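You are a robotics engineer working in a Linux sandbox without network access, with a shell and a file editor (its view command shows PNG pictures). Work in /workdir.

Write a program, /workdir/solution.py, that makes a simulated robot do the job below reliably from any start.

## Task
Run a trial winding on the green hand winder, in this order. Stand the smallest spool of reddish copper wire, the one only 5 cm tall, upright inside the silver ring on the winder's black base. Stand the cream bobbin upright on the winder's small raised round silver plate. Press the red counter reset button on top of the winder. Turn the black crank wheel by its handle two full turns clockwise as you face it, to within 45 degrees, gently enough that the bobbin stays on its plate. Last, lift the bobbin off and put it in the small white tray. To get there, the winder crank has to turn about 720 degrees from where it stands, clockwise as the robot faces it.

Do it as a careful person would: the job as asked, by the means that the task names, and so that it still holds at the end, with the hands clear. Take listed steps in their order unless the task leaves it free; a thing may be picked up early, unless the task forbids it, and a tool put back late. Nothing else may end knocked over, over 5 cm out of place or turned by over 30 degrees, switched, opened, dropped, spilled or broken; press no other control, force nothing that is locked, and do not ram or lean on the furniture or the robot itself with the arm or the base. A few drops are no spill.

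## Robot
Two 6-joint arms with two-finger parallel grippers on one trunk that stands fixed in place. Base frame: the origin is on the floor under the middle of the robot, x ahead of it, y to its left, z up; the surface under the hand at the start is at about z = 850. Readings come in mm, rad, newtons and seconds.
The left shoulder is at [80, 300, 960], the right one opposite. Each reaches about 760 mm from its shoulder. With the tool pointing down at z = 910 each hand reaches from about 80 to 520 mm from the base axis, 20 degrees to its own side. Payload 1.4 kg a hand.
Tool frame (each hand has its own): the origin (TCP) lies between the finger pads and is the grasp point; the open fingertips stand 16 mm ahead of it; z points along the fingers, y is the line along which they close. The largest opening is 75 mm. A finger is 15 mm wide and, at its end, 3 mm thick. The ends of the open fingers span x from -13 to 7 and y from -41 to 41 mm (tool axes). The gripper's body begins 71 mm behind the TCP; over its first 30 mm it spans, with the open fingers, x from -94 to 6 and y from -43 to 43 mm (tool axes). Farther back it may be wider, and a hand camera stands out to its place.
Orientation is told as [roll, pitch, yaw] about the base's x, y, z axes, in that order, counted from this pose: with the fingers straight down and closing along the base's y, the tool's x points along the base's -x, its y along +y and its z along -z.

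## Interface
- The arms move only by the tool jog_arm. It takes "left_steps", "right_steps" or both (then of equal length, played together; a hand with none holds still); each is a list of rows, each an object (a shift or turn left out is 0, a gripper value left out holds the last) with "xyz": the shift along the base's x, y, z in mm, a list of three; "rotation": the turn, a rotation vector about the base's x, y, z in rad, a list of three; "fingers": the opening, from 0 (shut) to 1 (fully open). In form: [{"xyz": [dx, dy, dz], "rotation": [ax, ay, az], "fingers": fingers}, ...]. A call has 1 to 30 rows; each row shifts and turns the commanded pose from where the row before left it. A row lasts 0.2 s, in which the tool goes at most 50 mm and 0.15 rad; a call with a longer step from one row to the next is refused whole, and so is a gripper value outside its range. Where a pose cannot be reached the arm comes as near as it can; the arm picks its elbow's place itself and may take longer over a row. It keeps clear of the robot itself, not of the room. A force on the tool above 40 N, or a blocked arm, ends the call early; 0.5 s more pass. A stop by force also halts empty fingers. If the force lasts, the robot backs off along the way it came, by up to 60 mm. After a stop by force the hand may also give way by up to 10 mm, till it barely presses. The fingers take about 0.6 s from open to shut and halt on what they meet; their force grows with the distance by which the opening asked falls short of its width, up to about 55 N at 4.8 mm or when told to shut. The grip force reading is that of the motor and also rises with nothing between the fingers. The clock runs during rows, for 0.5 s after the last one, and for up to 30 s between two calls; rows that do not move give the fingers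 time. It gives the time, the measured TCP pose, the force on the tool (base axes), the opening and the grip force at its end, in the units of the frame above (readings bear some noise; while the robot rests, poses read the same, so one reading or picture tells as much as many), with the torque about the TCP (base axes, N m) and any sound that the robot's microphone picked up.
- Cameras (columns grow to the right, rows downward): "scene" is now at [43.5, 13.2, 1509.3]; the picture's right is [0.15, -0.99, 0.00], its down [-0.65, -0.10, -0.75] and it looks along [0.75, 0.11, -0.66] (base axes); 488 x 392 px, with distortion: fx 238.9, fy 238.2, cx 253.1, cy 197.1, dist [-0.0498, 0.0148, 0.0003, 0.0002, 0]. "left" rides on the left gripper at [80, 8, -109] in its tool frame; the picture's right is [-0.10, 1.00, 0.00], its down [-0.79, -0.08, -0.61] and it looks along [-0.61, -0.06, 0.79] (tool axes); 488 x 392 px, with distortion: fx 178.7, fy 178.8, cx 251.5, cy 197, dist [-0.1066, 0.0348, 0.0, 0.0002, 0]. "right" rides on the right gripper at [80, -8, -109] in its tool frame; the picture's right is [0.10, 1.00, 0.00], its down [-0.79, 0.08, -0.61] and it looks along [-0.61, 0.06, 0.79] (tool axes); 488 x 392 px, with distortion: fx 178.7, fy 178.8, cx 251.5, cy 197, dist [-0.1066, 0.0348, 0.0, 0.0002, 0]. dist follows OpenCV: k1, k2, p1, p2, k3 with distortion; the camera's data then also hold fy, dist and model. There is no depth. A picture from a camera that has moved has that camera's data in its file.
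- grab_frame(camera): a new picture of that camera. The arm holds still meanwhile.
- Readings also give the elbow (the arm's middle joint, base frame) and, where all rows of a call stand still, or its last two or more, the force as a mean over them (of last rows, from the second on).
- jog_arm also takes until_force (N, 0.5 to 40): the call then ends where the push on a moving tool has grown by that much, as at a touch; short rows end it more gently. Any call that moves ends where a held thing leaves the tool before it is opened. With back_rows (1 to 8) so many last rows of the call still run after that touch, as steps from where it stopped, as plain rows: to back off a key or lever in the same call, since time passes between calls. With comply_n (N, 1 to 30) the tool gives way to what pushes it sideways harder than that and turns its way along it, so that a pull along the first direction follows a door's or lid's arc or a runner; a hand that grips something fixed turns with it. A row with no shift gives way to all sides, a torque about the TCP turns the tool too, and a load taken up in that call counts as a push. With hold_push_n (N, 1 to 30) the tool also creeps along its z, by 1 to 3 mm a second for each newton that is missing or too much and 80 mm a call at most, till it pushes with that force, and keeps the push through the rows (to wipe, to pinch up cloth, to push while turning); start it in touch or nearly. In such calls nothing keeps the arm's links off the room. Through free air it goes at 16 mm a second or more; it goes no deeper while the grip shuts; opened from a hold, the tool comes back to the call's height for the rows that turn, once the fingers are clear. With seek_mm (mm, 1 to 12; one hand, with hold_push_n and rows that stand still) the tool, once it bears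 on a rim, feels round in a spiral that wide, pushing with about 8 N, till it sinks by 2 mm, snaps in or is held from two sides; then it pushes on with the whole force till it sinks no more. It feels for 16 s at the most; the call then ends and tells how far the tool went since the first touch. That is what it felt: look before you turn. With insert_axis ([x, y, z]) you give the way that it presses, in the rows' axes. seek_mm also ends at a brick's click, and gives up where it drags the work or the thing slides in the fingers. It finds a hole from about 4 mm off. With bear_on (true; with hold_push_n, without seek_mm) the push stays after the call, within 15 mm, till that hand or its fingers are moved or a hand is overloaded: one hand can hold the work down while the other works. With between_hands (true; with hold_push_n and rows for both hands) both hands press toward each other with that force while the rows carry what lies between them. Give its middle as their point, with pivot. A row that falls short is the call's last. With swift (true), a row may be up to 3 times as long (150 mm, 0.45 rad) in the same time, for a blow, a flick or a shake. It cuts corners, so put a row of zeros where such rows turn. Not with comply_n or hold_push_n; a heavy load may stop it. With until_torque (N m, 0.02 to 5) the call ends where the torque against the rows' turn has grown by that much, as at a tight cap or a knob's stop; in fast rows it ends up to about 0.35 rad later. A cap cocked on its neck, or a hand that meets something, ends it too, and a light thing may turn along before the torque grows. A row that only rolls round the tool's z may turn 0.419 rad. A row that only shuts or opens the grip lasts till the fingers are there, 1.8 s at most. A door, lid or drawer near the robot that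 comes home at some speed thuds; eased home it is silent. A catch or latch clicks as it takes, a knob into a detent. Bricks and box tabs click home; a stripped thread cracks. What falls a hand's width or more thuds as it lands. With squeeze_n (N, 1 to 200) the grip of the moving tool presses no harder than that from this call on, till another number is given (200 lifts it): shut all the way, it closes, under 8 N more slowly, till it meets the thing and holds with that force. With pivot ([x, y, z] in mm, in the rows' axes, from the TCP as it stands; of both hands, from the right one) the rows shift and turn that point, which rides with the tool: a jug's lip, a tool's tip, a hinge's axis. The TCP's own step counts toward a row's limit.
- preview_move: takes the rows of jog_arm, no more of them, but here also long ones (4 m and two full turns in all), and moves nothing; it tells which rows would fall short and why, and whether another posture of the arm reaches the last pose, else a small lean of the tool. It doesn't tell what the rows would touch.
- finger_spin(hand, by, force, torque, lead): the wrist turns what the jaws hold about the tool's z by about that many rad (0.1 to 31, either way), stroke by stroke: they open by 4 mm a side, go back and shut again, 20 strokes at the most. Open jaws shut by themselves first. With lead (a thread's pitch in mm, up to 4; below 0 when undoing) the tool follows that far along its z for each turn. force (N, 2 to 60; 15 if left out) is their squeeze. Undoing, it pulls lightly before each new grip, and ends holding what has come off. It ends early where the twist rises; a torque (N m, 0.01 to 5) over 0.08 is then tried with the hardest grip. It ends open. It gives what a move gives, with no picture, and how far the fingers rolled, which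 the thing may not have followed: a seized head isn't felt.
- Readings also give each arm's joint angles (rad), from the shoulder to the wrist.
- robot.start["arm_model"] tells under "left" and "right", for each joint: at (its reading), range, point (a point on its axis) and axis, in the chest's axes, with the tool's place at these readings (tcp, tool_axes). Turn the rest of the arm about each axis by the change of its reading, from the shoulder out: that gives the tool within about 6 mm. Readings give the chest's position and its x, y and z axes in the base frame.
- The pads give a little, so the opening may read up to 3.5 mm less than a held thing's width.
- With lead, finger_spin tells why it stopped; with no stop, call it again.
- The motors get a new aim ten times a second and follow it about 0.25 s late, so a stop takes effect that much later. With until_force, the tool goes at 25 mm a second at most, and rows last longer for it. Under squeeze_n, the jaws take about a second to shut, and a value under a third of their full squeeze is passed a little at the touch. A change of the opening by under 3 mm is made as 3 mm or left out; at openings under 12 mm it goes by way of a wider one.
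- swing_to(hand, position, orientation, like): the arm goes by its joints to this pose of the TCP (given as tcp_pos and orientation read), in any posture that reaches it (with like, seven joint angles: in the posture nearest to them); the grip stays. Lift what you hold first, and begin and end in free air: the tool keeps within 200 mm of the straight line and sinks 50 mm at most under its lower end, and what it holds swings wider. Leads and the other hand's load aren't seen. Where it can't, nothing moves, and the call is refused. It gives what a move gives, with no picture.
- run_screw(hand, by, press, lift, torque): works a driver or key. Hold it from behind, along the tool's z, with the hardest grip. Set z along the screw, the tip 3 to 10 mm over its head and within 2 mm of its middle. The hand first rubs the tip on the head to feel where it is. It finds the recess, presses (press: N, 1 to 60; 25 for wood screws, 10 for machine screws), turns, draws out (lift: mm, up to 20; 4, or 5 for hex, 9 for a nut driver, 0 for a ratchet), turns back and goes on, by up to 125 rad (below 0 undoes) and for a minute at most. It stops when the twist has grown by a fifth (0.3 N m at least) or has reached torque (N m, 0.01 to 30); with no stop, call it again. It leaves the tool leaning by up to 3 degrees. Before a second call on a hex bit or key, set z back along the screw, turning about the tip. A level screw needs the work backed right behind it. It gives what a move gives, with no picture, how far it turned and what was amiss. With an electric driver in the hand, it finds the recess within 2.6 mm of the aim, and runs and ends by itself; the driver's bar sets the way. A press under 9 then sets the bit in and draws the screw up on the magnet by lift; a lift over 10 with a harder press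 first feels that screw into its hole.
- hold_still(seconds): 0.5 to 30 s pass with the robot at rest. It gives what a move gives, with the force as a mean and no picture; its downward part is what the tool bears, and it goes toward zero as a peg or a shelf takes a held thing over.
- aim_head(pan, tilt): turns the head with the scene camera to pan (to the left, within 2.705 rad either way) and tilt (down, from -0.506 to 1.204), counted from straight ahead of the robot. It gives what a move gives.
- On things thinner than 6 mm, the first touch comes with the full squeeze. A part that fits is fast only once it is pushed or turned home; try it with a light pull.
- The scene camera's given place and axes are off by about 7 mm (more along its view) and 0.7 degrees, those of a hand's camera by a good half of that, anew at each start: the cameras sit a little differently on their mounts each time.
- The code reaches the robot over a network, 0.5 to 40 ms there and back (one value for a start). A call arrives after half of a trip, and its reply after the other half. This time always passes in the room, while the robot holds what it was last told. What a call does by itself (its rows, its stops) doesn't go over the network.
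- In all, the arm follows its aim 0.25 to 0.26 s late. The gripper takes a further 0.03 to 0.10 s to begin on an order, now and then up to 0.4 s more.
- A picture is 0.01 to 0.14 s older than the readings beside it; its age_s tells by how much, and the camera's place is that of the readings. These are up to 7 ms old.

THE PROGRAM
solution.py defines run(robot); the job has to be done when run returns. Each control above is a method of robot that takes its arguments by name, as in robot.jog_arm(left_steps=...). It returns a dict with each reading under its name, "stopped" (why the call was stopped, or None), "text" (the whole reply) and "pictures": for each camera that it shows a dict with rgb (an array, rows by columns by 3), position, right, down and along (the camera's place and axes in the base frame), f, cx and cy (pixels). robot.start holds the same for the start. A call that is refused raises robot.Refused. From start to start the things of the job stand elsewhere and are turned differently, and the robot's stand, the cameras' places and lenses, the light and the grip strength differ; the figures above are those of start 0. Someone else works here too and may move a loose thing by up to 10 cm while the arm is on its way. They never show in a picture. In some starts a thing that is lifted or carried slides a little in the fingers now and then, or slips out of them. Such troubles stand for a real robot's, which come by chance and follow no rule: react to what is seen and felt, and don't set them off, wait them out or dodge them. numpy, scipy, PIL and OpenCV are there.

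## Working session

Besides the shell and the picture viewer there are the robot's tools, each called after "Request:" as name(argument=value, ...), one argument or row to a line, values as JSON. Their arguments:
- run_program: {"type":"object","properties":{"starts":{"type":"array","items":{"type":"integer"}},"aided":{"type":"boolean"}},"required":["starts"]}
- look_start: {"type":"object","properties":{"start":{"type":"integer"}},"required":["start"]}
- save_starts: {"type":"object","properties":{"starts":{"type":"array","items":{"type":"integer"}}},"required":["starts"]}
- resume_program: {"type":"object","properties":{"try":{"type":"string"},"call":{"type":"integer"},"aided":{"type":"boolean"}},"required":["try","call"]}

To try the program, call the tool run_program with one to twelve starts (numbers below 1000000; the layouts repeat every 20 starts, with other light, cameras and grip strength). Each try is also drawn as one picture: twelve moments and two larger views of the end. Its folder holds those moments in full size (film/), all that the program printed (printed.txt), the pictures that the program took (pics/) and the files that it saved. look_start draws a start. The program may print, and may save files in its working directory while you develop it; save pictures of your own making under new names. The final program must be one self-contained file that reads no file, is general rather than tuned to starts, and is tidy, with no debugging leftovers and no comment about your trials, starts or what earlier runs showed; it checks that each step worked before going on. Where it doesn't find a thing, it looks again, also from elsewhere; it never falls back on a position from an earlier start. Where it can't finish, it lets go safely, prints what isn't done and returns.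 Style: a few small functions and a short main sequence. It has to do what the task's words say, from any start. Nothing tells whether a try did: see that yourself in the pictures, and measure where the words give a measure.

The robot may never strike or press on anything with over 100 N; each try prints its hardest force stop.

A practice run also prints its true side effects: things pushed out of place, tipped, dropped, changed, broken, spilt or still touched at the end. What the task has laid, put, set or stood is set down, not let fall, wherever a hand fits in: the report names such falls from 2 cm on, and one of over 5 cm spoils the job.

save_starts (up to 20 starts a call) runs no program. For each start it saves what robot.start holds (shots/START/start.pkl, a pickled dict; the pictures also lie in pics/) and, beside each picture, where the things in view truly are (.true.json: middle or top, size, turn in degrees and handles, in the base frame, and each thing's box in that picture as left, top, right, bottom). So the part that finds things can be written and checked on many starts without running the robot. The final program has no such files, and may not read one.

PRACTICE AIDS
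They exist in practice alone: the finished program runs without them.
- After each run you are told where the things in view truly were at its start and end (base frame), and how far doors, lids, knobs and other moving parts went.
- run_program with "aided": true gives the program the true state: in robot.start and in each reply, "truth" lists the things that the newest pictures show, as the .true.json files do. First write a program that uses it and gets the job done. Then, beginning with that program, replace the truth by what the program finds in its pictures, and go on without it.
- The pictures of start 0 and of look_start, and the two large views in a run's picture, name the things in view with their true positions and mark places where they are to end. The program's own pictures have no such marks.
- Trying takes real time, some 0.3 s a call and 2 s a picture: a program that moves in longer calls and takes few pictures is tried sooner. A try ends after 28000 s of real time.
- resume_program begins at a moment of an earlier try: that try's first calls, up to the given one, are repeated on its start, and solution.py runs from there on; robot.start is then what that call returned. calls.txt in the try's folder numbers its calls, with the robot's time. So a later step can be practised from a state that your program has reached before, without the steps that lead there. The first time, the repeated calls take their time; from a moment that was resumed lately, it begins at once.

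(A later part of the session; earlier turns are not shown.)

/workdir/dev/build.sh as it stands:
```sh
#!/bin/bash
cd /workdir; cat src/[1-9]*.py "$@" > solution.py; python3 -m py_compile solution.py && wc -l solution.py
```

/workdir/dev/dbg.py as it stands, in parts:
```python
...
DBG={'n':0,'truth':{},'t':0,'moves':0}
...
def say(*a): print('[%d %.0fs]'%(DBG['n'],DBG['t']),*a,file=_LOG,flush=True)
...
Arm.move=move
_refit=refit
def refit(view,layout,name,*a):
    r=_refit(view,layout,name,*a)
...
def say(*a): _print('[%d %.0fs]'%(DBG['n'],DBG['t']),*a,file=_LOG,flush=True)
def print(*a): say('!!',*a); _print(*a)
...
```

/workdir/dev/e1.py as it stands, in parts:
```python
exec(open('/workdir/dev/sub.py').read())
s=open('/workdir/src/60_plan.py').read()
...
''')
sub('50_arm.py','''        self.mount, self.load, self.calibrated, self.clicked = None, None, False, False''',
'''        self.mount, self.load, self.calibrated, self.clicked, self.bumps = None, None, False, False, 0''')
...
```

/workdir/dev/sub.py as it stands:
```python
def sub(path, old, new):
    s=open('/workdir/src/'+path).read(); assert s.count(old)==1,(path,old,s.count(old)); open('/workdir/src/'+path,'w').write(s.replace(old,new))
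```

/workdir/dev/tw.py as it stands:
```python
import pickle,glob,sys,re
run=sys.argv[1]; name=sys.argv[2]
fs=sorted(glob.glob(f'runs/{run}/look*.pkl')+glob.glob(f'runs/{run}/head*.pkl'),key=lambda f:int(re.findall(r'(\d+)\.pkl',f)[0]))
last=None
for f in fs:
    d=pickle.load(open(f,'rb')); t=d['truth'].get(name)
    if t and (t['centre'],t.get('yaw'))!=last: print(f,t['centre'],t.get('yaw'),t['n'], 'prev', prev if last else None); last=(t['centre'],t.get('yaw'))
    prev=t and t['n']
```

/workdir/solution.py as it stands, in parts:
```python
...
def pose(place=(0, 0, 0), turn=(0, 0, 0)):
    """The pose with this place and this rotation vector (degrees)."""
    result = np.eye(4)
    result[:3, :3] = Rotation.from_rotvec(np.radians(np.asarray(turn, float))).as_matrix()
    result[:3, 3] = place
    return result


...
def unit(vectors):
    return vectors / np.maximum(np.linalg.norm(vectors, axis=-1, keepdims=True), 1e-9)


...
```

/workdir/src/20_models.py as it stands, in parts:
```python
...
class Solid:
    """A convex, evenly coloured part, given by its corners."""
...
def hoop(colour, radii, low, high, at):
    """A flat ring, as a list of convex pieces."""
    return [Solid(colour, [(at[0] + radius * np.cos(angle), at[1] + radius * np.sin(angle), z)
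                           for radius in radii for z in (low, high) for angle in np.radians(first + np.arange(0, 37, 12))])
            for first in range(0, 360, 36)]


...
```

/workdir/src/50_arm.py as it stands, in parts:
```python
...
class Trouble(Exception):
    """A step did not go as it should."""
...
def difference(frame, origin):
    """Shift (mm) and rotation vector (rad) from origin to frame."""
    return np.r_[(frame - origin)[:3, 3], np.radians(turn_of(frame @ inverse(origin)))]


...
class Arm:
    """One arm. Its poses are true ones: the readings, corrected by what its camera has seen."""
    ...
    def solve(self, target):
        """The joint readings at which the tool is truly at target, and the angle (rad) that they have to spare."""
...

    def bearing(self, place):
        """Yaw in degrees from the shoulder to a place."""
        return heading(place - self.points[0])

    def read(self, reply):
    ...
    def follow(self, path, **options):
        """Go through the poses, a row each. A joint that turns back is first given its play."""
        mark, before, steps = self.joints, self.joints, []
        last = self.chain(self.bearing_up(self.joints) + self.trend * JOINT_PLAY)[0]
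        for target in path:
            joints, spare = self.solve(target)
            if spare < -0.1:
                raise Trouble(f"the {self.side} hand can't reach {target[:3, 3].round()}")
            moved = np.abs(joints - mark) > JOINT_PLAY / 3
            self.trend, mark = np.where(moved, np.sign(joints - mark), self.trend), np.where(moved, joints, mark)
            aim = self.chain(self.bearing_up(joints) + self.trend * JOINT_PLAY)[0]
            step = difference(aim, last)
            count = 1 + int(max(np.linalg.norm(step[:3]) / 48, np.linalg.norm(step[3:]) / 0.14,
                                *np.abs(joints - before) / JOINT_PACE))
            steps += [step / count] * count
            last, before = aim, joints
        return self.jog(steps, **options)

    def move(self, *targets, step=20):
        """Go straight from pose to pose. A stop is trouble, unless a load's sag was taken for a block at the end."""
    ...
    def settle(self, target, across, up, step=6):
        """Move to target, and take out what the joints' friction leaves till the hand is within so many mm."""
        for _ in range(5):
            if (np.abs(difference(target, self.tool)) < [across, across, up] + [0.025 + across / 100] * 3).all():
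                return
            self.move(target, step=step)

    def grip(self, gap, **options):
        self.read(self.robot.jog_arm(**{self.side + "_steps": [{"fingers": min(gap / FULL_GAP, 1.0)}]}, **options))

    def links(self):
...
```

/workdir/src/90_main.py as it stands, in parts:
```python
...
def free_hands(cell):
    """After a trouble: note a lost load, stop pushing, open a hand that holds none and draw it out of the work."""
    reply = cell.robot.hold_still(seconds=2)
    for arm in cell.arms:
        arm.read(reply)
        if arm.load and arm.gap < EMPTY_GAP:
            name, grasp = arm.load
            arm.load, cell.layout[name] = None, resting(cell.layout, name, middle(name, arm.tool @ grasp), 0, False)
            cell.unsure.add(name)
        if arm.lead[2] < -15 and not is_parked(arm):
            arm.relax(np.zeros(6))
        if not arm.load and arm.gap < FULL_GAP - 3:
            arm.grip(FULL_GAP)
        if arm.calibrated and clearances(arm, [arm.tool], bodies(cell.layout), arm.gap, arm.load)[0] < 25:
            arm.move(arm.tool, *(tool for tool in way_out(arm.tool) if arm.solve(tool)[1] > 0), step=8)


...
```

```bash
cd /workdir; cat dev/lib.py dev/c1.py; ls runs/028_start78/film; cat runs/028_start78/printed.txt
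```

```text
import pickle,os,glob,json,time,sys
for f in sorted(glob.glob('/workdir/src/[1-8]*.py')): exec(compile(open(f).read(),f,'exec'))
np.set_printoptions(precision=1,suppress=True,linewidth=200)
def truth(s):
    T={t['name']:t for t in json.load(open(f'/workdir/shots/{s}/pics/000_scene.true.json'))['things']}
    f=lambda t:pose((*t['centre'][:2],850),(0,0,t['yaw'])); W=pose((*T['winder crank']['pivot'][:2],850))
    return dict(winder=W,handle=W,bench=W,button=W,bobbin=f(T['coil bobbin']),spool=f(T['copper wire spool']),tray=f(T['counting tray']))
def draw(view,bodies,others,sc=2,flip=False,crop=None):
    im=(255*np.clip(view.rgb/255,0,1)**0.7).astype(np.uint8)[...,::-1]
    im=cv2.resize(im,None,fx=sc,fy=sc,interpolation=cv2.INTER_CUBIC)
    if bodies:
        pts,out,i=outline(view,bodies,others,spacing=2.0); px=view.project(pts)
        for u,v in (px+.5)*sc-.5: cv2.circle(im,(int(u*16),int(v*16)),8,(255,0,255),-1,cv2.LINE_AA,4)
    if crop is not None: im=im[int(crop[1]*sc):int(crop[3]*sc),int(crop[0]*sc):int(crop[2]*sc)]
    return np.ascontiguousarray(im[::-1,::-1]) if flip else im
def yaw_of(F): return np.degrees(np.arctan2(F[1,0],F[0,0]))
class R: pass
def restore(run,n):
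    "Cell at the look or head dump n of a run"
    d=f'/workdir/runs/{run}/'; s=int(run.split('start')[1])%20
    r=R(); r.start=pickle.load(open(f'/workdir/shots/{s}/start.pkl','rb')); c=Cell(r)
    hs=sorted(glob.glob(d+'head*.pkl')); h=min(hs,key=lambda f:abs(int(f[-7:-4])-n)); h=pickle.load(open(h,'rb'))
    for a,(j,b,o,g,l) in zip(c.arms,h['arms']): a.joints,a.bias,a.offset,a.gap,a.load=j,b,o,g,l; a.calibrated=True; a.reading=a.chain(j)[0]
    c.layout=h['layout']
    if os.path.exists(d+'look%03d.pkl'%n):
        k=pickle.load(open(d+'look%03d.pkl'%n,'rb')); a=c.arms[k['side']=='left']; c.layout=k['layout']; a.load,a.gap,a.mount=k['load'],k['gap'],k['mount']; a.joints=a.solve(k["tool"])[0]; a.reading=a.chain(a.joints)[0]
    return c
exec(open('/workdir/dev/lib.py').read())
exec(open('/workdir/dev/dbg.py').read().split('_LOG=')[0])
c=restore('027_start56',239); L=c.layout
arm,tool=choose_grasp(c,'bobbin','tray'); print(arm.side,tool[:3,3],yt(tool),arm.bias*57,arm.offset, c.crank)
def mv(self,*t,**k):
    ends=(self.tool,)+t; print([e[:3,3] for e in ends])
    for i,f in enumerate([f for a,b in zip(ends,t) for f in between(a,b,20)]):
        print(i+1,f[:3,3],yt(f),{n:round(min(clearances(self,[f],bodies(L,n),75)[0],999)) for n in('winder','handle')},self.solve(f)[0]*57.3)
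Arm.move=mv
travel(arm,L,way_out(tool)[-1])
print(L['winder'][:3,3],turn_of(L['handle']))
00_0s.png
01_36s.png
02_67s.png
03_92s.png
04_111s.png
05_136s.png
06_178s.png
07_226s.png
08_288s.png
09_361s.png
10_450s.png
11_519s.png
Trouble: the right hand can't reach [ 739. -178.  920.]
```

View /workdir/runs/028_start78/film.png

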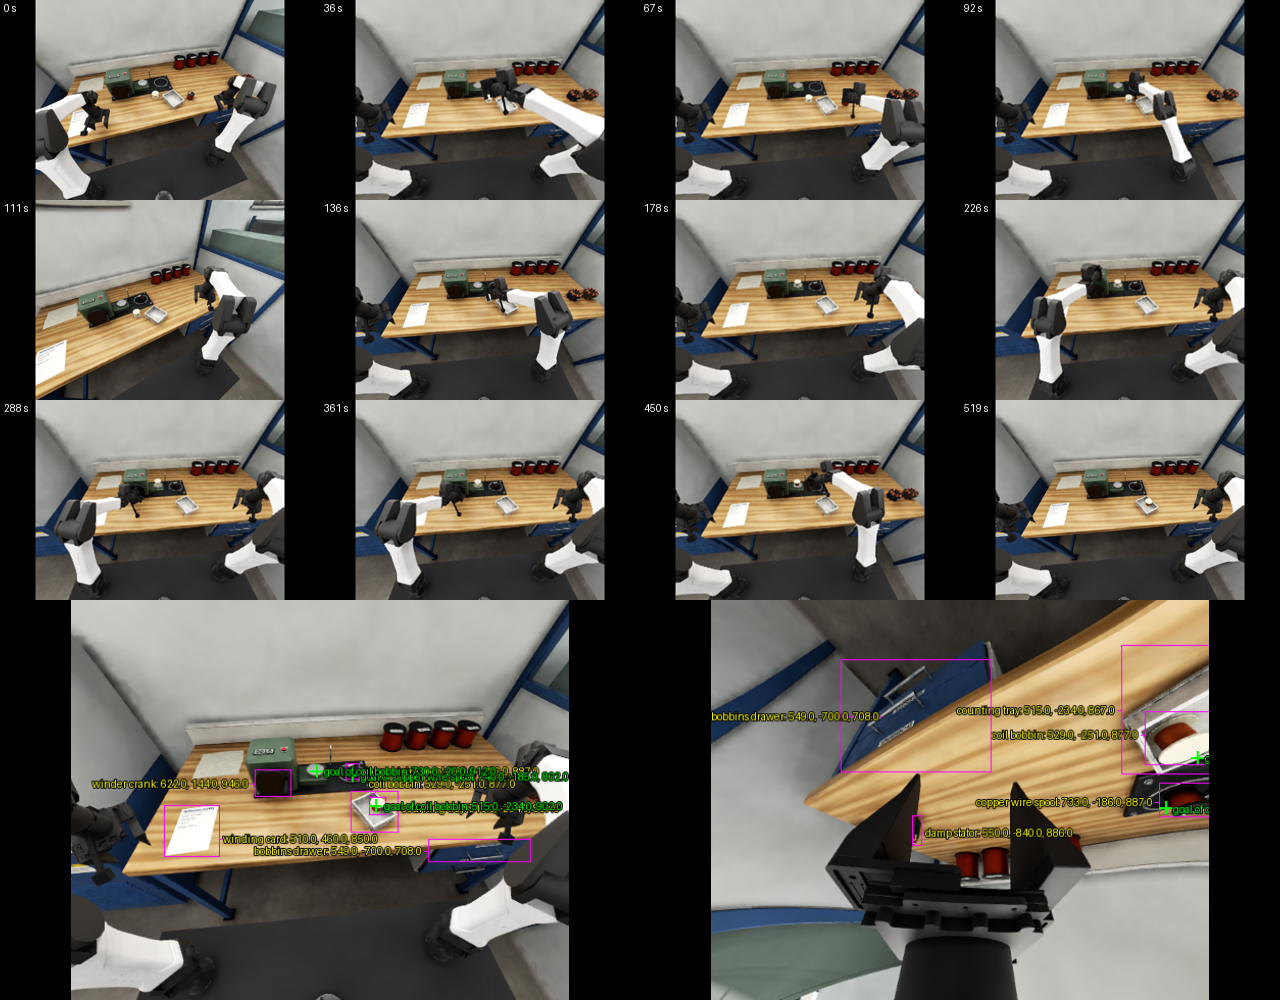

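```bash
cd /workdir; rm -rf src_bak2; cp -r src src_bak2; python3 - <<'E'
exec(open('/workdir/dev/sub.py').read())
sub('50_arm.py','''    def bearing(self, place):
''','''    def nearest(self, target):
        """Joint readings for target, or for a pose some mm short of it at the end of the reach; else None."""
        for short in (0, 3, 6, 9):
            joints, spare = self.solve(pose(short * unit(self.points[0] - target[:3, 3])) @ target)
            if spare > -0.1:
                return joints
        return None

    def bearing(self, place):
''')
sub('50_arm.py','''            joints, spare = self.solve(target)
            if spare < -0.1:
                raise''','''            joints = self.nearest(target)
            if joints is None:
                raise''')
sub('50_arm.py','''            self.move(target, step=step)

''','''            self.move(target, step=step)
        if np.linalg.norm((target - self.tool)[:2, 3]) > across + 4:
            raise Trouble(f"the {self.side} hand doesn't get to {target[:3, 3].round()}")

''')
sub('90_main.py','''if arm.solve(tool)[1] > 0), step=8)''','''if arm.nearest(tool) is not None), step=8)''')
s=open('dev/dbg.py').read()
s=s.replace('''_refit=refit
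''','''_settle=Arm.settle
def settle(self,target,across,up,step=6):
    n=DBG['n']
    try: _settle(self,target,across,up,step)
    finally:
        if DBG['n']-n>=4: say('   settle',DBG['n']-n,across,up,(self.tool-target)[:3,3],np.degrees(difference(self.tool,target)[3:]))
Arm.settle=settle
_plan_way=plan_way
def plan_way(*a):
    t=time.process_time(); r=_plan_way(*a); t=time.process_time()-t
    if t>1.5: say('   plan_way %.1fs'%t)
    return r
_refit=refit
''',1)
open('dev/dbg.py','w').write(s)
E
dev/build.sh; awk 'length>120{print FILENAME": "FNR": "length}' src/*.py; python3 -m pyflakes solution.py 2>&1 | head; python3 -m pycodestyle --max-line-length=120 solution.py 2>&1 | head
```

```text
1461 solution.py
src/20_models.py: 67: 123
python3.13: No module named pyflakes
python3.13: No module named pycodestyle
```

```bash
cd /workdir; python3 - <<'E'
exec(open('/workdir/dev/sub.py').read())
sub('20_models.py','''    return [Solid(colour, [(at[0] + radius * np.cos(angle), at[1] + radius * np.sin(angle), z)
                           for radius in radii for z in (low, high) for angle in np.radians(first + np.arange(0, 37, 12))])
            for first in range(0, 360, 36)]''','''    return [Solid(colour, [(at[0] + radius * np.cos(angle), at[1] + radius * np.sin(angle), z)
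                           for radius in radii for z in (low, high) for angle in np.radians(first + arc)])
            for first in range(0, 360, 36)]''')
sub('20_models.py','''    """A flat ring, as a list of convex pieces."""
''','''    """A flat ring, as a list of convex pieces."""
    arc = np.arange(0, 37, 12)
''')
E
dev/build.sh; cat > dev/unused.py <<'E'
import ast,collections
src=open('/workdir/solution.py').read(); t=ast.parse(src)
loads=collections.Counter()
for n in ast.walk(t):
    if isinstance(n,ast.Name) and isinstance(n.ctx,ast.Load): loads[n.id]+=1
    if isinstance(n,ast.Attribute) and isinstance(n.ctx,ast.Load): loads[n.attr]+=1
for n in ast.walk(t):
    if isinstance(n,(ast.FunctionDef,ast.ClassDef)) and not loads[n.name]: print('def',n.name)
    if isinstance(n,ast.Name) and isinstance(n.ctx,ast.Store) and not loads[n.id]: print('var',n.id,n.lineno)
    if isinstance(n,ast.Attribute) and isinstance(n.ctx,ast.Store) and not loads[n.attr]: print('attr',n.attr,n.lineno)
    if isinstance(n,(ast.Import,ast.ImportFrom)):
        for a in n.names:
            if not loads[a.asname or a.name]: print('import',a.name)
for f in ast.walk(t):
    if isinstance(f,ast.FunctionDef):
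        l={n.id for n in ast.walk(f) if isinstance(n,ast.Name) and isinstance(n.ctx,ast.Load)}
        s={n.id for n in ast.walk(f) if isinstance(n,ast.Name) and isinstance(n.ctx,ast.Store)}|{a.arg for a in f.args.args}
        if s-l-{'_','self'}: print(f.name,s-l-{'_','self'})
E
python3 dev/unused.py; dev/build.sh dev/dbg.py
```

```text
1462 solution.py
import copy
def __init__
def __init__
def __init__
def __init__
var _ 1133
var _ 1196
var _ 1245
var _ 1328
var _ 274
var _ 353
var _ 452
var _ 572
var _ 688
var _ 731
var _ 189
var _ 230
var _ 487
attr force 612
var _ 700
var _ 700
var _ 722
var _ 985
var _ 1332
var _ 397
var _ 1175
var _ 1086
1575 solution.py
```

Request:
run_program(
  starts=[78,61,64,66,67,68,69,70,71,72],
  aided=true,
)

```text
start 78: the program ran to its end; ended at 641 s after 357 calls; force stops 0; side effects: none; picture: runs/029_start78/film.png
truly, at the start (base frame, mm): copper wire spool middle [508.0, -376.0, 875.0], turned 112.0 degrees; spool stand top [740.0, -185.0, 862.0], turned -90.0 degrees; coil bobbin middle [597.0, -102.0, 872.0], turned -136.0 degrees; winder plate top [730.0, -20.0, 912.0], turned -90.0 degrees; winder crank middle [622.0, 144.0, 945.0], turned to 0.0 degrees (shut 0.0, open 360.0); counting tray middle [523.0, -231.0, 867.0], turned 21.0 degrees; winding card middle [510.0, 460.0, 850.0], its own corners [[400.0, 526.0, 850.0], [410.0, 379.0, 850.0], [620.0, 394.0, 850.0], [610.0, 541.0, 850.0]], 100% lying open; bobbins drawer middle [549.0, -700.0, 708.0], slid to 0.0 (shut 0.0, open 390.0); damp stator middle [550.0, -840.0, 886.0], turned -90.0 degrees; wedges drawer middle [549.0, -700.0, 573.0], slid to 0.0 (shut 0.0, open 390.0)
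truly, at the end (base frame, mm): copper wire spool middle [736.0, -183.0, 887.0], turned 115.0 degrees; spool stand top [740.0, -185.0, 862.0], turned -90.0 degrees; coil bobbin middle [527.0, -247.0, 877.0], turned 132.0 degrees; winder plate top [730.0, -20.0, 912.0], turned -133.0 degrees; winder crank middle [622.0, 144.0, 946.0], turned to 714.7 degrees (shut 0.0, open 360.0); counting tray middle [511.0, -234.0, 867.0], turned 24.0 degrees; winding card middle [510.0, 460.0, 850.0], its own corners [[400.0, 526.0, 850.0], [410.0, 379.0, 850.0], [620.0, 394.0, 850.0], [610.0, 541.0, 850.0]], 100% lying open; damp stator middle [550.0, -840.0, 886.0], turned -90.0 degrees; bobbins drawer middle [549.0, -700.0, 708.0], slid to 0.0 (shut 0.0, open 390.0)
truly, parts that move: winder crank turns from 0 (shut) to 360 (open) degrees: 0 at the start, 0 to 714.7 on the way, 714.7 at the end; bobbins drawer slides from 0 (shut) to 390 (open) mm: 0 at the start, 0 to 0 on the way, 0 at the end; wedges drawer slides from 0 (shut) to 390 (open) mm: 0 at the start, 0 to 0 on the way, 0 at the end; winding spindle turns from 0 (shut) to 360 (open) degrees: 0 at the start, 0 to 5717.5 on the way, 5717.4 at the end; counter reset button slides from 0 (shut) to 4 (open) mm: -0 at the start, -0 to -0 on the way, -0 at the end
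Trouble: the spool is not where it was

start 61: the program ran to its end; ended at 458 s after 264 calls; force stops 0; side effects: none; picture: runs/029_start61/film.png
truly, at the start (base frame, mm): copper wire spool middle [523.0, -299.0, 875.0], turned 26.0 degrees; spool stand top [690.0, -285.0, 862.0], turned -90.0 degrees; coil bobbin middle [501.0, -165.0, 872.0], turned 121.0 degrees; winder plate top [680.0, -120.0, 912.0], turned -90.0 degrees; winder crank middle [572.0, 44.0, 945.0], turned to 0.0 degrees (shut 0.0, open 360.0); counting tray middle [349.0, -147.0, 867.0], turned 93.0 degrees; winding card middle [460.0, 360.0, 850.0], its own corners [[350.0, 426.0, 850.0], [360.0, 279.0, 850.0], [570.0, 294.0, 850.0], [560.0, 441.0, 850.0]], 100% lying open; damp stator middle [500.0, -812.0, 886.0], turned -90.0 degrees; bobbins drawer middle [499.0, -800.0, 708.0], slid to 0.0 (shut 0.0, open 390.0); wedges drawer middle [499.0, -800.0, 573.0], slid to 0.0 (shut 0.0, open 390.0); stator middle [500.0, -962.0, 886.0], turned -90.0 degrees
truly, at the end (base frame, mm): copper wire spool middle [691.0, -283.0, 887.0], turned 29.0 degrees; spool stand top [690.0, -285.0, 862.0], turned -90.0 degrees; coil bobbin middle [350.0, -145.0, 877.0], turned 26.0 degrees; winder plate top [680.0, -120.0, 912.0], turned -122.0 degrees; winder crank middle [572.0, 44.0, 945.0], turned to 716.0 degrees (shut 0.0, open 360.0); counting tray middle [349.0, -147.0, 867.0], turned 93.0 degrees; winding card middle [460.0, 360.0, 850.0], its own corners [[350.0, 426.0, 850.0], [360.0, 279.0, 850.0], [570.0, 294.0, 850.0], [560.0, 441.0, 850.0]], 100% lying open; damp stator middle [500.0, -812.0, 886.0], turned -90.0 degrees
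truly, parts that move: winder crank turns from 0 (shut) to 360 (open) degrees: 0 at the start, 0 to 716 on the way, 716 at the end; bobbins drawer slides from 0 (shut) to 390 (open) mm: 0 at the start, 0 to 0 on the way, 0 at the end; wedges drawer slides from 0 (shut) to 390 (open) mm: 0 at the start, 0 to 0 on the way, 0 at the end; winding spindle turns from 0 (shut) to 360 (open) degrees: 0 at the start, -0.2 to 5727.8 on the way, 5727.8 at the end; counter reset button slides from 0 (shut) to 4 (open) mm: -0 at the start, -0 to 3.5 on the way, -0 at the end; oven dial turns from 0 (shut) to 120 (open) degrees: 0 at the start, 0 to 0 on the way, 0 at the end; drying oven switch turns from 0 (shut) to 90 (open) degrees: 0 at the start, 0 to 0 on the way, 0 at the end

start 64: the program ran to its end; ended at 456 s after 259 calls; force stops 0; side effects: none; picture: runs/029_start64/film.png
truly, at the start (base frame, mm): copper wire spool middle [521.0, -249.0, 875.0], turned 105.0 degrees; spool stand top [690.0, -185.0, 862.0], turned -90.0 degrees; coil bobbin middle [514.0, -95.0, 872.0], turned -109.0 degrees; winder plate top [680.0, -20.0, 912.0], turned -90.0 degrees; winder crank middle [572.0, 144.0, 945.0], turned to 0.0 degrees (shut 0.0, open 360.0); counting tray middle [361.0, -159.0, 867.0], turned -91.0 degrees; winding card middle [460.0, 460.0, 850.0], its own corners [[350.0, 526.0, 850.0], [360.0, 379.0, 850.0], [570.0, 394.0, 850.0], [560.0, 541.0, 850.0]], 100% lying open; winding spindle middle [680.0, -20.0, 908.0], turned to 0.0 degrees (shut 0.0, open 360.0)
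truly, at the end (base frame, mm): copper wire spool middle [693.0, -182.0, 887.0], turned 111.0 degrees; spool stand top [690.0, -185.0, 862.0], turned -90.0 degrees; coil bobbin middle [370.0, -161.0, 877.0], turned -152.0 degrees; winder plate top [680.0, -20.0, 912.0], turned -94.0 degrees; winder crank middle [572.0, 144.0, 945.0], turned to 719.5 degrees (shut 0.0, open 360.0); counting tray middle [361.0, -159.0, 867.0], turned -91.0 degrees; winding card middle [460.0, 460.0, 850.0], its own corners [[350.0, 526.0, 850.0], [360.0, 379.0, 850.0], [570.0, 394.0, 850.0], [560.0, 541.0, 850.0]], 100% lying open; damp stator middle [465.0, -750.0, 886.0], turned -90.0 degrees; bobbins drawer middle [499.0, -700.0, 708.0], slid to 0.0 (shut 0.0, open 390.0)
truly, parts that move: winder crank turns from 0 (shut) to 360 (open) degrees: 0 at the start, 0 to 719.5 on the way, 719.5 at the end; winding spindle turns from 0 (shut) to 360 (open) degrees: 0 at the start, 0 to 5755.8 on the way, 5755.8 at the end; bobbins drawer slides from 0 (shut) to 390 (open) mm: 0 at the start, 0 to 0 on the way, 0 at the end; counter reset button slides from 0 (shut) to 4 (open) mm: -0 at the start, -0 to 2.3 on the way, -0 at the end

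start 66: the program ran to its end; ended at 486 s after 280 calls; force stops 0; side effects: none; picture: runs/029_start66/film.png
truly, at the start (base frame, mm): copper wire spool middle [538.0, -212.0, 875.0], turned -108.0 degrees; spool stand top [690.0, -185.0, 862.0], turned -90.0 degrees; coil bobbin middle [419.0, 84.0, 872.0], turned 72.0 degrees; winder plate top [680.0, -20.0, 912.0], turned -90.0 degrees; counter reset button middle [650.0, 95.0, 1047.0], slid to -0.0 (shut 0.0, open 4.0); winder crank middle [572.0, 144.0, 945.0], turned to 0.0 degrees (shut 0.0, open 360.0); counting tray middle [374.0, -62.0, 867.0], turned 110.0 degrees; winding card middle [460.0, 460.0, 850.0], its own corners [[350.0, 526.0, 850.0], [360.0, 379.0, 850.0], [570.0, 394.0, 850.0], [560.0, 541.0, 850.0]], 100% lying open; damp stator middle [500.0, -649.0, 886.0], turned -90.0 degrees; winding spindle middle [680.0, -20.0, 908.0], turned to 0.0 degrees (shut 0.0, open 360.0); bobbins drawer middle [499.0, -700.0, 708.0], slid to 0.0 (shut 0.0, open 390.0)
truly, at the end (base frame, mm): copper wire spool middle [693.0, -184.0, 887.0], turned -107.0 degrees; spool stand top [690.0, -185.0, 862.0], turned -90.0 degrees; coil bobbin middle [373.0, -63.0, 877.0], turned 6.0 degrees; winder plate top [680.0, -20.0, 912.0], turned -125.0 degrees; counter reset button middle [650.0, 95.0, 1047.0], slid to -0.0 (shut 0.0, open 4.0); winder crank middle [572.0, 144.0, 945.0], turned to 715.6 degrees (shut 0.0, open 360.0); counting tray middle [374.0, -62.0, 867.0], turned 110.0 degrees; winding card middle [460.0, 460.0, 850.0], its own corners [[350.0, 526.0, 850.0], [360.0, 379.0, 850.0], [570.0, 394.0, 850.0], [560.0, 541.0, 850.0]], 100% lying open; damp stator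 middle [500.0, -649.0, 886.0], turned -90.0 degrees; stator middle [500.0, -799.0, 886.0], turned -90.0 degrees; bobbins drawer middle [499.0, -700.0, 708.0], slid to 0.0 (shut 0.0, open 390.0)
truly, parts that move: counter reset button slides from 0 (shut) to 4 (open) mm: -0 at the start, -0 to 3.5 on the way, -0 at the end; winder crank turns from 0 (shut) to 360 (open) degrees: 0 at the start, 0 to 715.6 on the way, 715.6 at the end; winding spindle turns from 0 (shut) to 360 (open) degrees: 0 at the start, 0 to 5724.7 on the way, 5724.6 at the end; bobbins drawer slides from 0 (shut) to 390 (open) mm: 0 at the start, 0 to 0 on the way, 0 at the end
Trouble: the bobbin is not where it was

start 67: the program ran to its end; ended at 472 s after 260 calls; force stops 0; side effects: none; picture: runs/029_start67/film.png
truly, at the start (base frame, mm): copper wire spool middle [496.0, -293.0, 875.0], turned 5.0 degrees; spool stand top [690.0, -135.0, 862.0], turned -90.0 degrees; coil bobbin middle [464.0, -22.0, 872.0], turned 87.0 degrees; winder plate top [680.0, 30.0, 912.0], turned -90.0 degrees; winder crank middle [572.0, 194.0, 945.0], turned to 0.0 degrees (shut 0.0, open 360.0); counting tray middle [387.0, -174.0, 867.0], turned 87.0 degrees; winding card middle [460.0, 510.0, 850.0], its own corners [[350.0, 576.0, 850.0], [360.0, 429.0, 850.0], [570.0, 444.0, 850.0], [560.0, 591.0, 850.0]], 100% lying open; bobbins drawer middle [499.0, -650.0, 708.0], slid to 0.0 (shut 0.0, open 390.0); damp stator middle [500.0, -752.0, 886.0], turned -90.0 degrees; wedges drawer middle [499.0, -650.0, 573.0], slid to 0.0 (shut 0.0, open 390.0); winding spindle middle [680.0, 30.0, 908.0], turned to 0.0 degrees (shut 0.0, open 360.0); stator middle [500.0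, -902.0, 886.0], turned -90.0 degrees
truly, at the end (base frame, mm): copper wire spool middle [691.0, -132.0, 887.0], turned 18.0 degrees; spool stand top [690.0, -135.0, 862.0], turned -90.0 degrees; coil bobbin middle [393.0, -177.0, 877.0], turned 35.0 degrees; winder plate top [680.0, 30.0, 912.0], turned -102.0 degrees; winder crank middle [572.0, 194.0, 945.0], turned to 718.5 degrees (shut 0.0, open 360.0); counting tray middle [387.0, -174.0, 867.0], turned 87.0 degrees; winding card middle [460.0, 510.0, 850.0], its own corners [[350.0, 576.0, 850.0], [360.0, 429.0, 850.0], [570.0, 444.0, 850.0], [560.0, 591.0, 850.0]], 100% lying open; damp stator middle [500.0, -752.0, 886.0], turned -90.0 degrees; bobbins drawer middle [499.0, -650.0, 708.0], slid to 0.0 (shut 0.0, open 390.0)
truly, parts that move: winder crank turns from 0 (shut) to 360 (open) degrees: 0 at the start, 0 to 718.5 on the way, 718.5 at the end; bobbins drawer slides from 0 (shut) to 390 (open) mm: 0 at the start, 0 to 0 on the way, 0 at the end; wedges drawer slides from 0 (shut) to 390 (open) mm: 0 at the start, 0 to 0 on the way, 0 at the end; winding spindle turns from 0 (shut) to 360 (open) degrees: 0 at the start, 0 to 5748 on the way, 5748 at the end; counter reset button slides from 0 (shut) to 4 (open) mm: -0 at the start, -0 to 3.5 on the way, -0 at the end

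start 68: the program ran to its end; ended at 539 s after 317 calls; force stops 0; side effects: none; picture: runs/029_start68/film.png
truly, at the start (base frame, mm): copper wire spool middle [591.0, -224.0, 875.0], turned 49.0 degrees; spool stand top [740.0, -185.0, 862.0], turned -90.0 degrees; coil bobbin middle [556.0, 46.0, 872.0], turned 24.0 degrees; winder plate top [730.0, -20.0, 912.0], turned -90.0 degrees; winder crank middle [622.0, 144.0, 945.0], turned to 0.0 degrees (shut 0.0, open 360.0); counting tray middle [426.0, -196.0, 867.0], turned -113.0 degrees; winding card middle [510.0, 460.0, 850.0], its own corners [[400.0, 526.0, 850.0], [410.0, 379.0, 850.0], [620.0, 394.0, 850.0], [610.0, 541.0, 850.0]], 100% lying open
truly, at the end (base frame, mm): copper wire spool middle [741.0, -187.0, 887.0], turned 60.0 degrees; spool stand top [740.0, -185.0, 862.0], turned -90.0 degrees; coil bobbin middle [435.0, -197.0, 877.0], turned -97.0 degrees; winder plate top [730.0, -20.0, 912.0], turned -149.0 degrees; winder crank middle [622.0, 144.0, 946.0], turned to 712.6 degrees (shut 0.0, open 360.0); counting tray middle [426.0, -196.0, 867.0], turned -113.0 degrees; winding card middle [510.0, 460.0, 850.0], its own corners [[400.0, 526.0, 850.0], [410.0, 379.0, 850.0], [620.0, 394.0, 850.0], [610.0, 541.0, 850.0]], 100% lying open; damp stator middle [550.0, -681.0, 886.0], turned -90.0 degrees; stator middle [550.0, -831.0, 886.0], turned -90.0 degrees; bobbins drawer middle [549.0, -700.0, 708.0], slid to 0.0 (shut 0.0, open 390.0)
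truly, parts that move: winder crank turns from 0 (shut) to 360 (open) degrees: 0 at the start, 0 to 712.6 on the way, 712.6 at the end; bobbins drawer slides from 0 (shut) to 390 (open) mm: 0 at the start, 0 to 0 on the way, 0 at the end; winding spindle turns from 0 (shut) to 360 (open) degrees: 0 at the start, 0 to 5700.5 on the way, 5700.5 at the end; counter reset button slides from 0 (shut) to 4 (open) mm: -0 at the start, -0 to 3.5 on the way, -0 at the end
Trouble: stopped in row 4 (right hand): the held thing left the tool; the commanded pose is now the measured one
Trouble: stopped in row 5 (right hand): the held thing left the tool; the commanded pose is now the measured one

start 69: the program ran to its end; ended at 467 s after 269 calls; force stops 0; side effects: none; picture: runs/029_start69/film.png
truly, at the start (base frame, mm): copper wire spool middle [451.0, -171.0, 875.0], turned 79.0 degrees; spool stand top [740.0, -185.0, 862.0], turned -90.0 degrees; coil bobbin middle [451.0, -88.0, 872.0], turned 148.0 degrees; winder plate top [730.0, -20.0, 912.0], turned -90.0 degrees; winder crank middle [622.0, 144.0, 945.0], turned to 0.0 degrees (shut 0.0, open 360.0); counting tray middle [446.0, 55.0, 867.0], turned 101.0 degrees; winding card middle [510.0, 460.0, 850.0], its own corners [[400.0, 526.0, 850.0], [410.0, 379.0, 850.0], [620.0, 394.0, 850.0], [610.0, 541.0, 850.0]], 100% lying open; damp stator middle [550.0, -663.0, 886.0], turned -90.0 degrees; winding spindle middle [730.0, -20.0, 908.0], turned to 0.0 degrees (shut 0.0, open 360.0)
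truly, at the end (base frame, mm): copper wire spool middle [741.0, -184.0, 887.0], turned 70.0 degrees; spool stand top [740.0, -185.0, 862.0], turned -90.0 degrees; coil bobbin middle [451.0, 56.0, 877.0], turned 159.0 degrees; winder plate top [730.0, -20.0, 912.0], turned -112.0 degrees; winder crank middle [622.0, 144.0, 945.0], turned to 717.3 degrees (shut 0.0, open 360.0); counting tray middle [446.0, 55.0, 867.0], turned 101.0 degrees; winding card middle [510.0, 460.0, 850.0], its own corners [[400.0, 526.0, 850.0], [410.0, 379.0, 850.0], [620.0, 394.0, 850.0], [610.0, 541.0, 850.0]], 100% lying open; damp stator middle [550.0, -663.0, 886.0], turned -90.0 degrees; stator middle [550.0, -813.0, 886.0], turned -90.0 degrees; bobbins drawer middle [549.0, -700.0, 708.0], slid to 0.0 (shut 0.0, open 390.0)
truly, parts that move: winder crank turns from 0 (shut) to 360 (open) degrees: 0 at the start, 0 to 717.3 on the way, 717.3 at the end; winding spindle turns from 0 (shut) to 360 (open) degrees: 0 at the start, 0 to 5738.1 on the way, 5738.1 at the end; bobbins drawer slides from 0 (shut) to 390 (open) mm: 0 at the start, 0 to 0 on the way, 0 at the end; counter reset button slides from 0 (shut) to 4 (open) mm: -0 at the start, -0 to 3.5 on the way, -0 at the end

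start 70: the program ran to its end; ended at 476 s after 264 calls; force stops 0; side effects: none; picture: runs/029_start70/film.png
truly, at the start (base frame, mm): copper wire spool middle [517.0, -327.0, 875.0], turned -120.0 degrees; spool stand top [690.0, -135.0, 862.0], turned -90.0 degrees; coil bobbin middle [496.0, -11.0, 872.0], turned -92.0 degrees; winder plate top [680.0, 30.0, 912.0], turned -90.0 degrees; winder crank middle [572.0, 194.0, 945.0], turned to 0.0 degrees (shut 0.0, open 360.0); counting tray middle [429.0, -157.0, 867.0], turned -85.0 degrees; winding card middle [460.0, 510.0, 850.0], its own corners [[350.0, 576.0, 850.0], [360.0, 429.0, 850.0], [570.0, 444.0, 850.0], [560.0, 591.0, 850.0]], 100% lying open; bobbins drawer middle [499.0, -650.0, 708.0], slid to 0.0 (shut 0.0, open 390.0); damp stator middle [500.0, -799.0, 886.0], turned -90.0 degrees; wedges drawer middle [499.0, -650.0, 573.0], slid to 0.0 (shut 0.0, open 390.0); winding spindle middle [680.0, 30.0, 908.0], turned to 0.0 degrees (shut 0.0, open 360.0)
truly, at the end (base frame, mm): copper wire spool middle [690.0, -134.0, 887.0], turned -101.0 degrees; spool stand top [690.0, -135.0, 862.0], turned -90.0 degrees; coil bobbin middle [433.0, -159.0, 877.0], turned -131.0 degrees; winder plate top [680.0, 30.0, 912.0], turned -112.0 degrees; winder crank middle [572.0, 194.0, 945.0], turned to 717.2 degrees (shut 0.0, open 360.0); counting tray middle [429.0, -157.0, 867.0], turned -85.0 degrees; winding card middle [460.0, 510.0, 850.0], its own corners [[350.0, 576.0, 850.0], [360.0, 429.0, 850.0], [570.0, 444.0, 850.0], [560.0, 591.0, 850.0]], 100% lying open; damp stator middle [500.0, -799.0, 886.0], turned -90.0 degrees; bobbins drawer middle [499.0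, -650.0, 708.0], slid to 0.0 (shut 0.0, open 390.0)
truly, parts that move: winder crank turns from 0 (shut) to 360 (open) degrees: 0 at the start, 0 to 717.3 on the way, 717.2 at the end; bobbins drawer slides from 0 (shut) to 390 (open) mm: 0 at the start, 0 to 0 on the way, 0 at the end; wedges drawer slides from 0 (shut) to 390 (open) mm: 0 at the start, 0 to 0 on the way, 0 at the end; winding spindle turns from 0 (shut) to 360 (open) degrees: 0 at the start, 0 to 5738 on the way, 5738 at the end; counter reset button slides from 0 (shut) to 4 (open) mm: -0 at the start, -0 to 3.5 on the way, -0 at the end

start 71: the program ran to its end; ended at 533 s after 299 calls; force stops 0; side effects: none; picture: runs/029_start71/film.png
truly, at the start (base frame, mm): copper wire spool middle [522.0, -92.0, 875.0], turned 148.0 degrees; spool stand top [690.0, -185.0, 862.0], turned -90.0 degrees; coil bobbin middle [493.0, 59.0, 872.0], turned 128.0 degrees; winder plate top [680.0, -20.0, 912.0], turned -90.0 degrees; counter reset button middle [650.0, 95.0, 1047.0], slid to -0.0 (shut 0.0, open 4.0); winder crank middle [572.0, 144.0, 945.0], turned to 0.0 degrees (shut 0.0, open 360.0); counting tray middle [374.0, -113.0, 867.0], turned 44.0 degrees; winding card middle [460.0, 460.0, 850.0], its own corners [[350.0, 526.0, 850.0], [360.0, 379.0, 850.0], [570.0, 394.0, 850.0], [560.0, 541.0, 850.0]], 100% lying open; damp stator middle [500.0, -606.0, 886.0], turned -90.0 degrees; winding spindle middle [680.0, -20.0, 908.0], turned to 0.0 degrees (shut 0.0, open 360.0)
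truly, at the end (base frame, mm): copper wire spool middle [692.0, -186.0, 887.0], turned 150.0 degrees; spool stand top [690.0, -185.0, 862.0], turned -90.0 degrees; coil bobbin middle [381.0, -115.0, 877.0], turned 47.0 degrees; winder plate top [680.0, -20.0, 912.0], turned -130.0 degrees; counter reset button middle [650.0, 95.0, 1047.0], slid to -0.0 (shut 0.0, open 4.0); winder crank middle [572.0, 144.0, 946.0], turned to 715.0 degrees (shut 0.0, open 360.0); counting tray middle [374.0, -113.0, 867.0], turned 44.0 degrees; winding card middle [460.0, 460.0, 850.0], its own corners [[350.0, 526.0, 850.0], [360.0, 379.0, 850.0], [570.0, 394.0, 850.0], [560.0, 541.0, 850.0]], 100% lying open; damp stator middle [500.0, -606.0, 886.0], turned -90.0 degrees; stator middle [500.0, -756.0, 886.0], turned -90.0 degrees; bobbins drawer middle [499.0, -700.0, 708.0], slid to 0.0 (shut 0.0, open 390.0)
truly, parts that move: counter reset button slides from 0 (shut) to 4 (open) mm: -0 at the start, -0 to 3.5 on the way, -0 at the end; winder crank turns from 0 (shut) to 360 (open) degrees: 0 at the start, -0.6 to 715 on the way, 715 at the end; winding spindle turns from 0 (shut) to 360 (open) degrees: 0 at the start, -4.4 to 5720 on the way, 5720 at the end; bobbins drawer slides from 0 (shut) to 390 (open) mm: 0 at the start, 0 to 0 on the way, 0 at the end
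Trouble: stopped in row 7 (right hand): the arm was blocked; the commanded pose is now the measured one

start 72: the program ran to its end; ended at 448 s after 260 calls; force stops 0; side effects: none; picture: runs/029_start72/film.png
truly, at the start (base frame, mm): copper wire spool middle [549.0, -135.0, 875.0], turned 41.0 degrees; spool stand top [690.0, -185.0, 862.0], turned -90.0 degrees; coil bobbin middle [497.0, 33.0, 872.0], turned -79.0 degrees; winder plate top [680.0, -20.0, 912.0], turned -90.0 degrees; winder crank middle [572.0, 144.0, 945.0], turned to 0.0 degrees (shut 0.0, open 360.0); counting tray middle [364.0, -26.0, 867.0], turned -20.0 degrees; winding card middle [460.0, 460.0, 850.0], its own corners [[350.0, 526.0, 850.0], [360.0, 379.0, 850.0], [570.0, 394.0, 850.0], [560.0, 541.0, 850.0]], 100% lying open; damp stator middle [500.0, -595.0, 886.0], turned -90.0 degrees; winding spindle middle [680.0, -20.0, 908.0], turned to 0.0 degrees (shut 0.0, open 360.0)
truly, at the end (base frame, mm): copper wire spool middle [691.0, -185.0, 887.0], turned 33.0 degrees; spool stand top [690.0, -185.0, 862.0], turned -90.0 degrees; coil bobbin middle [365.0, -28.0, 877.0], turned -147.0 degrees; winder plate top [680.0, -20.0, 912.0], turned -150.0 degrees; winder crank middle [572.0, 144.0, 946.0], turned to 712.5 degrees (shut 0.0, open 360.0); counting tray middle [364.0, -26.0, 867.0], turned -20.0 degrees; winding card middle [460.0, 460.0, 850.0], its own corners [[350.0, 526.0, 850.0], [360.0, 379.0, 850.0], [570.0, 394.0, 850.0], [560.0, 541.0, 850.0]], 100% lying open; damp stator middle [500.0, -595.0, 886.0], turned -90.0 degrees; stator middle [500.0, -745.0, 886.0], turned -90.0 degrees; bobbins drawer middle [499.0, -700.0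, 708.0], slid to 0.0 (shut 0.0, open 390.0)
truly, parts that move: winder crank turns from 0 (shut) to 360 (open) degrees: 0 at the start, 0 to 712.5 on the way, 712.5 at the end; winding spindle turns from 0 (shut) to 360 (open) degrees: 0 at the start, 0 to 5699.7 on the way, 5699.7 at the end; bobbins drawer slides from 0 (shut) to 390 (open) mm: 0 at the start, 0 to 0 on the way, 0 at the end; counter reset button slides from 0 (shut) to 4 (open) mm: -0 at the start, -0 to 3.5 on the way, -0 at the end
```

```bash
cd /workdir; python3 dev/tw.py 029_start78 "counting tray"; grep -h "settle\|plan_way" runs/029_*/log.txt | cut -c1-150; echo; grep -v "^\[.*stroke" runs/029_start78/log.txt | cut -c1-170 | sed -n 22,75p
```

```text
runs/029_start78/head005.pkl [523.0, -231.0, 867.0] 21.0 5 prev None
runs/029_start78/head123.pkl [511.0, -234.0, 867.0] 24.0 123 prev 116
[189 328s]    settle 4 3 4 [-0.3  0.9 -0.2] [-0.1  0.   0.2]
[127 197s]    settle 4 1.5 7.25 [-0.7 -1.3  1.7] [-0.1  0.2 -0. ]
[71 107s]    settle 5 1.5 7.25 [-0.1 -0.2 -5.3] [-0.1  0.3  0.1]
[71 109s]    settle 5 1.5 7.25 [3.4 0.4 4.2] [ 0.5 -1.2 -0.1]
[102 159s]    settle 5 1.5 7.25 [-0.9 -0.8 -1. ] [0.2 0.3 0.2]
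[259 465s]    settle 4 3 4 [ 2.  -0.3  1.4] [-0.1 -0.4  0. ]
[284 516s]    settle 4 3 4 [1.6 1.1 3. ] [-0.1 -0.6  0.2]

[29 68s] == set_down right ring
[31 69s] look right 0.57 tool [ 514.  -370.7  922. ] [-9.2 51.6 -0.1] corr [-2.5 -2.  -0.4] [-0.3  0.  -0.4]
[31 69s]    load spool 0.70 325 gap 55.4 top in tool [-10.3   0.2  -3.9] lean 1.0 err [-0.9  0.2  0.1] tilt 1 (n31)
[33 71s] look right 0.59 tool [ 512.5 -370.5  922.3] [-9.4 51.7 -0.1] corr [-1.5  0.1  0.3] [-0.  -0.1 -0.1]
[33 71s]    load spool 0.69 322 gap 55.4 top in tool [-10.4   0.2  -3.8] lean 1.0 err [-2.3  0.3  0.3] tilt 0 (n33)
[36 77s] look right 0.42 tool [423.2 -83.7 920.1] [30.9 52.5 -0.7] corr [-2.2 -4.6 -0.9] [-0.8 -0.3 -0.2]
[36 77s]    load spool 0.61 305 gap 55.4 top in tool [-10.5   0.5  -3.6] lean 1.1 err [-5.6  1.5  0.1] tilt 1 (n36)
[38 78s] look right 0.48 tool [422.7 -81.9 921.5] [30.9 52.9 -0.1] corr [-0.5  1.8  1.4] [ 0.7 -0.1  0. ]
[38 78s]    load spool 0.63 312 gap 55.4 top in tool [-10.4   0.4  -3.8] lean 0.6 err [-6.3  3.4  1.6] tilt 1 (n38)
[41 81s] look right 0.00 tool [428.  -82.8 900.2] [30.6 52.8 -0. ] corr [ 0.  -0.1 -0.1] [-0. -0. -0.]
[41 81s]    load spool 0.52 310 gap 55.4 top in tool [-10.6   0.4  -3.2] lean 0.4 err [-4.6  2.6  1.1] tilt 1 (n41)
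[48 90s] look right 0.52 tool [409.  -97.9 957.2] [31.  56.7 -0.9] corr [ 3.4  1.  -1.4] [-0.7 -0.1  0.5]
[48 90s]    see spool 0.74 297 shift [ 5.3 -0.9 -0.4] lean 0.3 err [-2.5  0.3 -0.4] tilt 0 (n48)
[48 90s] == pick spool ring
[52 118s] head (-0.1, 0.85) True
[52 118s]    locate bobbin True [600.  -96.  877.5] lean 90 err [-4.7  0.1  5.5] tilt 0 (n52)
[54 120s] look right 0.49 tool [ 400.3 -104.7  938.1] [30.1 51.6 -0.5] corr [ 1.9 -1.5 -0.2] [-0.  -0.2 -0.4]
[54 120s]    see spool 0.73 230 shift [ 0.2 -0.4 -0.3] lean 0.4 err [-2.3 -0.1 -0.7] tilt 0 (n54)
[57 123s] look right 0.45 tool [430.9 -82.7 908.8] [29.7 51.8  0.1] corr [-0.5  0.3  0.2] [ 0.4  0.1 -0.1]
[57 123s]    see spool 0.53 320 shift [ 0.4  2.7 -0.8] lean 1.5 err [-1.9  2.6 -1.4] tilt 0 (n57)
[60 126s] look right 0.00 tool [433.5 -79.9 885.3] [30.4 51.7  0.2] corr [ 0.   0.  -0.1] [-0.  0.  0.]
[60 126s]    see spool 0.56 312 shift [0.4 0.2 0. ] lean 0.1 err [-1.5  2.8 -1.4] tilt 0 (n60)
[63 130s] == set_down right ring
[65 132s] look right 0.48 tool [434.2 -81.1 921.1] [30.7 51.9 -0.6] corr [-1.  -1.9 -1.8] [-0.5 -0.   0.2]
[65 132s]    load spool 0.63 305 gap 55.4 top in tool [-9.9  0.4 -4.4] lean 0.8 err [-2.5  0.6 -1.9] tilt 0 (n65)
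[67 134s] look right 0.47 tool [432.9 -80.3 923.5] [30.7 52.2  0.2] corr [-1.3  0.9  2.4] [ 0.8  0.1 -0. ]
[67 134s]    load spool 0.63 305 gap 55.4 top in tool [-9.9  0.5 -4.3] lean 0.1 err [-3.8  1.7  0.5] tilt 0 (n67)
[70 136s] look right 0.46 tool [429.7 -83.5 922.4] [30.7 52.4 -0.9] corr [ 0.  -1.9 -1.7] [-0.8 -0.   0.2]
[70 136s]    load spool 0.63 305 gap 55.4 top in tool [-9.9  0.5 -4.3] lean 1.0 err [-2.9  0.3 -1.6] tilt 1 (n70)
[73 139s] look right 0.00 tool [426.  -82.1 899.6] [31.2 51.6 -0.1] corr [ 0.  -0.1 -0.1] [-0. -0. -0.]
[73 139s]    load spool 0.56 315 gap 55.4 top in tool [-10.    0.4  -4.3] lean 0.6 err [-3.8  0.7 -1.4] tilt 1 (n73)
[75 140s] look right 0.00 tool [425.9 -82.1 899.5] [31.1 51.5 -0.1] corr [-0.1  0.  -0.1] [-0.1  0.1 -0. ]
[75 140s]    load spool 0.55 307 gap 55.4 top in tool [-10.    0.4  -3.9] lean 1.2 err [-2.7  0.7 -1.8] tilt 1 (n75)
[82 150s] look right 0.45 tool [406.3 -92.8 956.3] [31.1 56.8  0.5] corr [2.9 2.5 1.7] [0.3 0.  0.3]
[82 150s]    see spool 0.73 347 shift [ 3.3  0.5 -0.2] lean 0.1 err [-0.5 -0.3 -0.2] tilt 0 (n82)
[82 150s] == pick spool ring
[86 176s] head (-0.1, 0.85) True
[86 176s]    locate bobbin True [600.  -96.  877.5] lean 90 err [-4.7  0.1  5.5] tilt 0 (n86)
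[88 177s] look right 0.48 tool [ 395.7 -102.3  939. ] [30.3 51.1 -0.1] corr [-0.1 -1.  -0.6] [-0.  -0.1 -0. ]
[88 177s]    see spool 0.73 237 shift [-1.2 -0.9 -0.6] lean 0.3 err [-1.7 -1.1 -0.8] tilt 0 (n88)
[91 181s] look right 0.45 tool [427.3 -80.7 908.1] [30.6 51.6  0.6] corr [-0.3 -0.2  0.3] [ 0.5  0.1 -0.4]
[91 181s]    see spool 0.54 325 shift [ 0.3  2.3 -0.6] lean 1.5 err [-1.5  1.2 -1.3] tilt 0 (n91)
[94 184s] look right 0.00 tool [429.4 -79.8 886. ] [30.2 52.3  0.3] corr [-0.2 -0.2 -0.2] [-0.  0. -0.]
[94 184s]    see spool 0.56 315 shift [ 0.3  0.6 -0.2] lean 0.3 err [-1.1  1.8 -1.5] tilt 0 (n94)
[97 188s] == set_down right ring
[99 190s] look right 0.47 tool [431.5 -80.1 922.5] [30.6 52.4 -0.7] corr [-0.3 -1.1 -1.8] [-0.6 -0.2  0.2]
[99 190s]    load spool 0.62 310 gap 55.2 top in tool [-11.4   0.3  -2.5] lean 0.7 err [-1.3 -0.4 -1.4] tilt 0 (n99)
[102 198s] look right 0.72 tool [ 695.6 -159.9  983.5] [-13.3  64.4   0.2] corr [ 1.6  6.7 -1.4] [0.3 0.2 0.4]
[105 202s] look right 0.66 tool [ 729.6 -178.4  930.2] [-14.1  64.   -0.2] corr [-4.9 -2.7 -3.6] [0.1 0.4 0.1]
[105 202s]    load spool 0.68 325 gap 55.2 top in tool [-11.3   0.2  -2.6] lean 10.8 err [ 0.6 -0.6  0.4] tilt 12 (n105)
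[107 204s] look right 0.67 tool [ 729.6 -178.5  930.3] [-14.   64.   -0.1] corr [ 0.  -0.1  0. ] [ 0.  -0.   0.1]
[107 204s]    load spool 0.67 322 gap 55.2 top in tool [-11.3   0.2  -2.6] lean 10.8 err [ 0.6 -0.7  0.5] tilt 12 (n107)
[109 205s] look right 0.67 tool [ 729.7 -178.6  930.3] [-14.   64.   -0.1] corr [ 0.1 -0.1  0. ] [ 0.  -0.   0.1]
[109 205s]    load spool 0.68 325 gap 55.2 top in tool [-11.3   0.2  -2.7] lean 10.9 err [ 0.6 -0.8  0.5] tilt 12 (n109)
```

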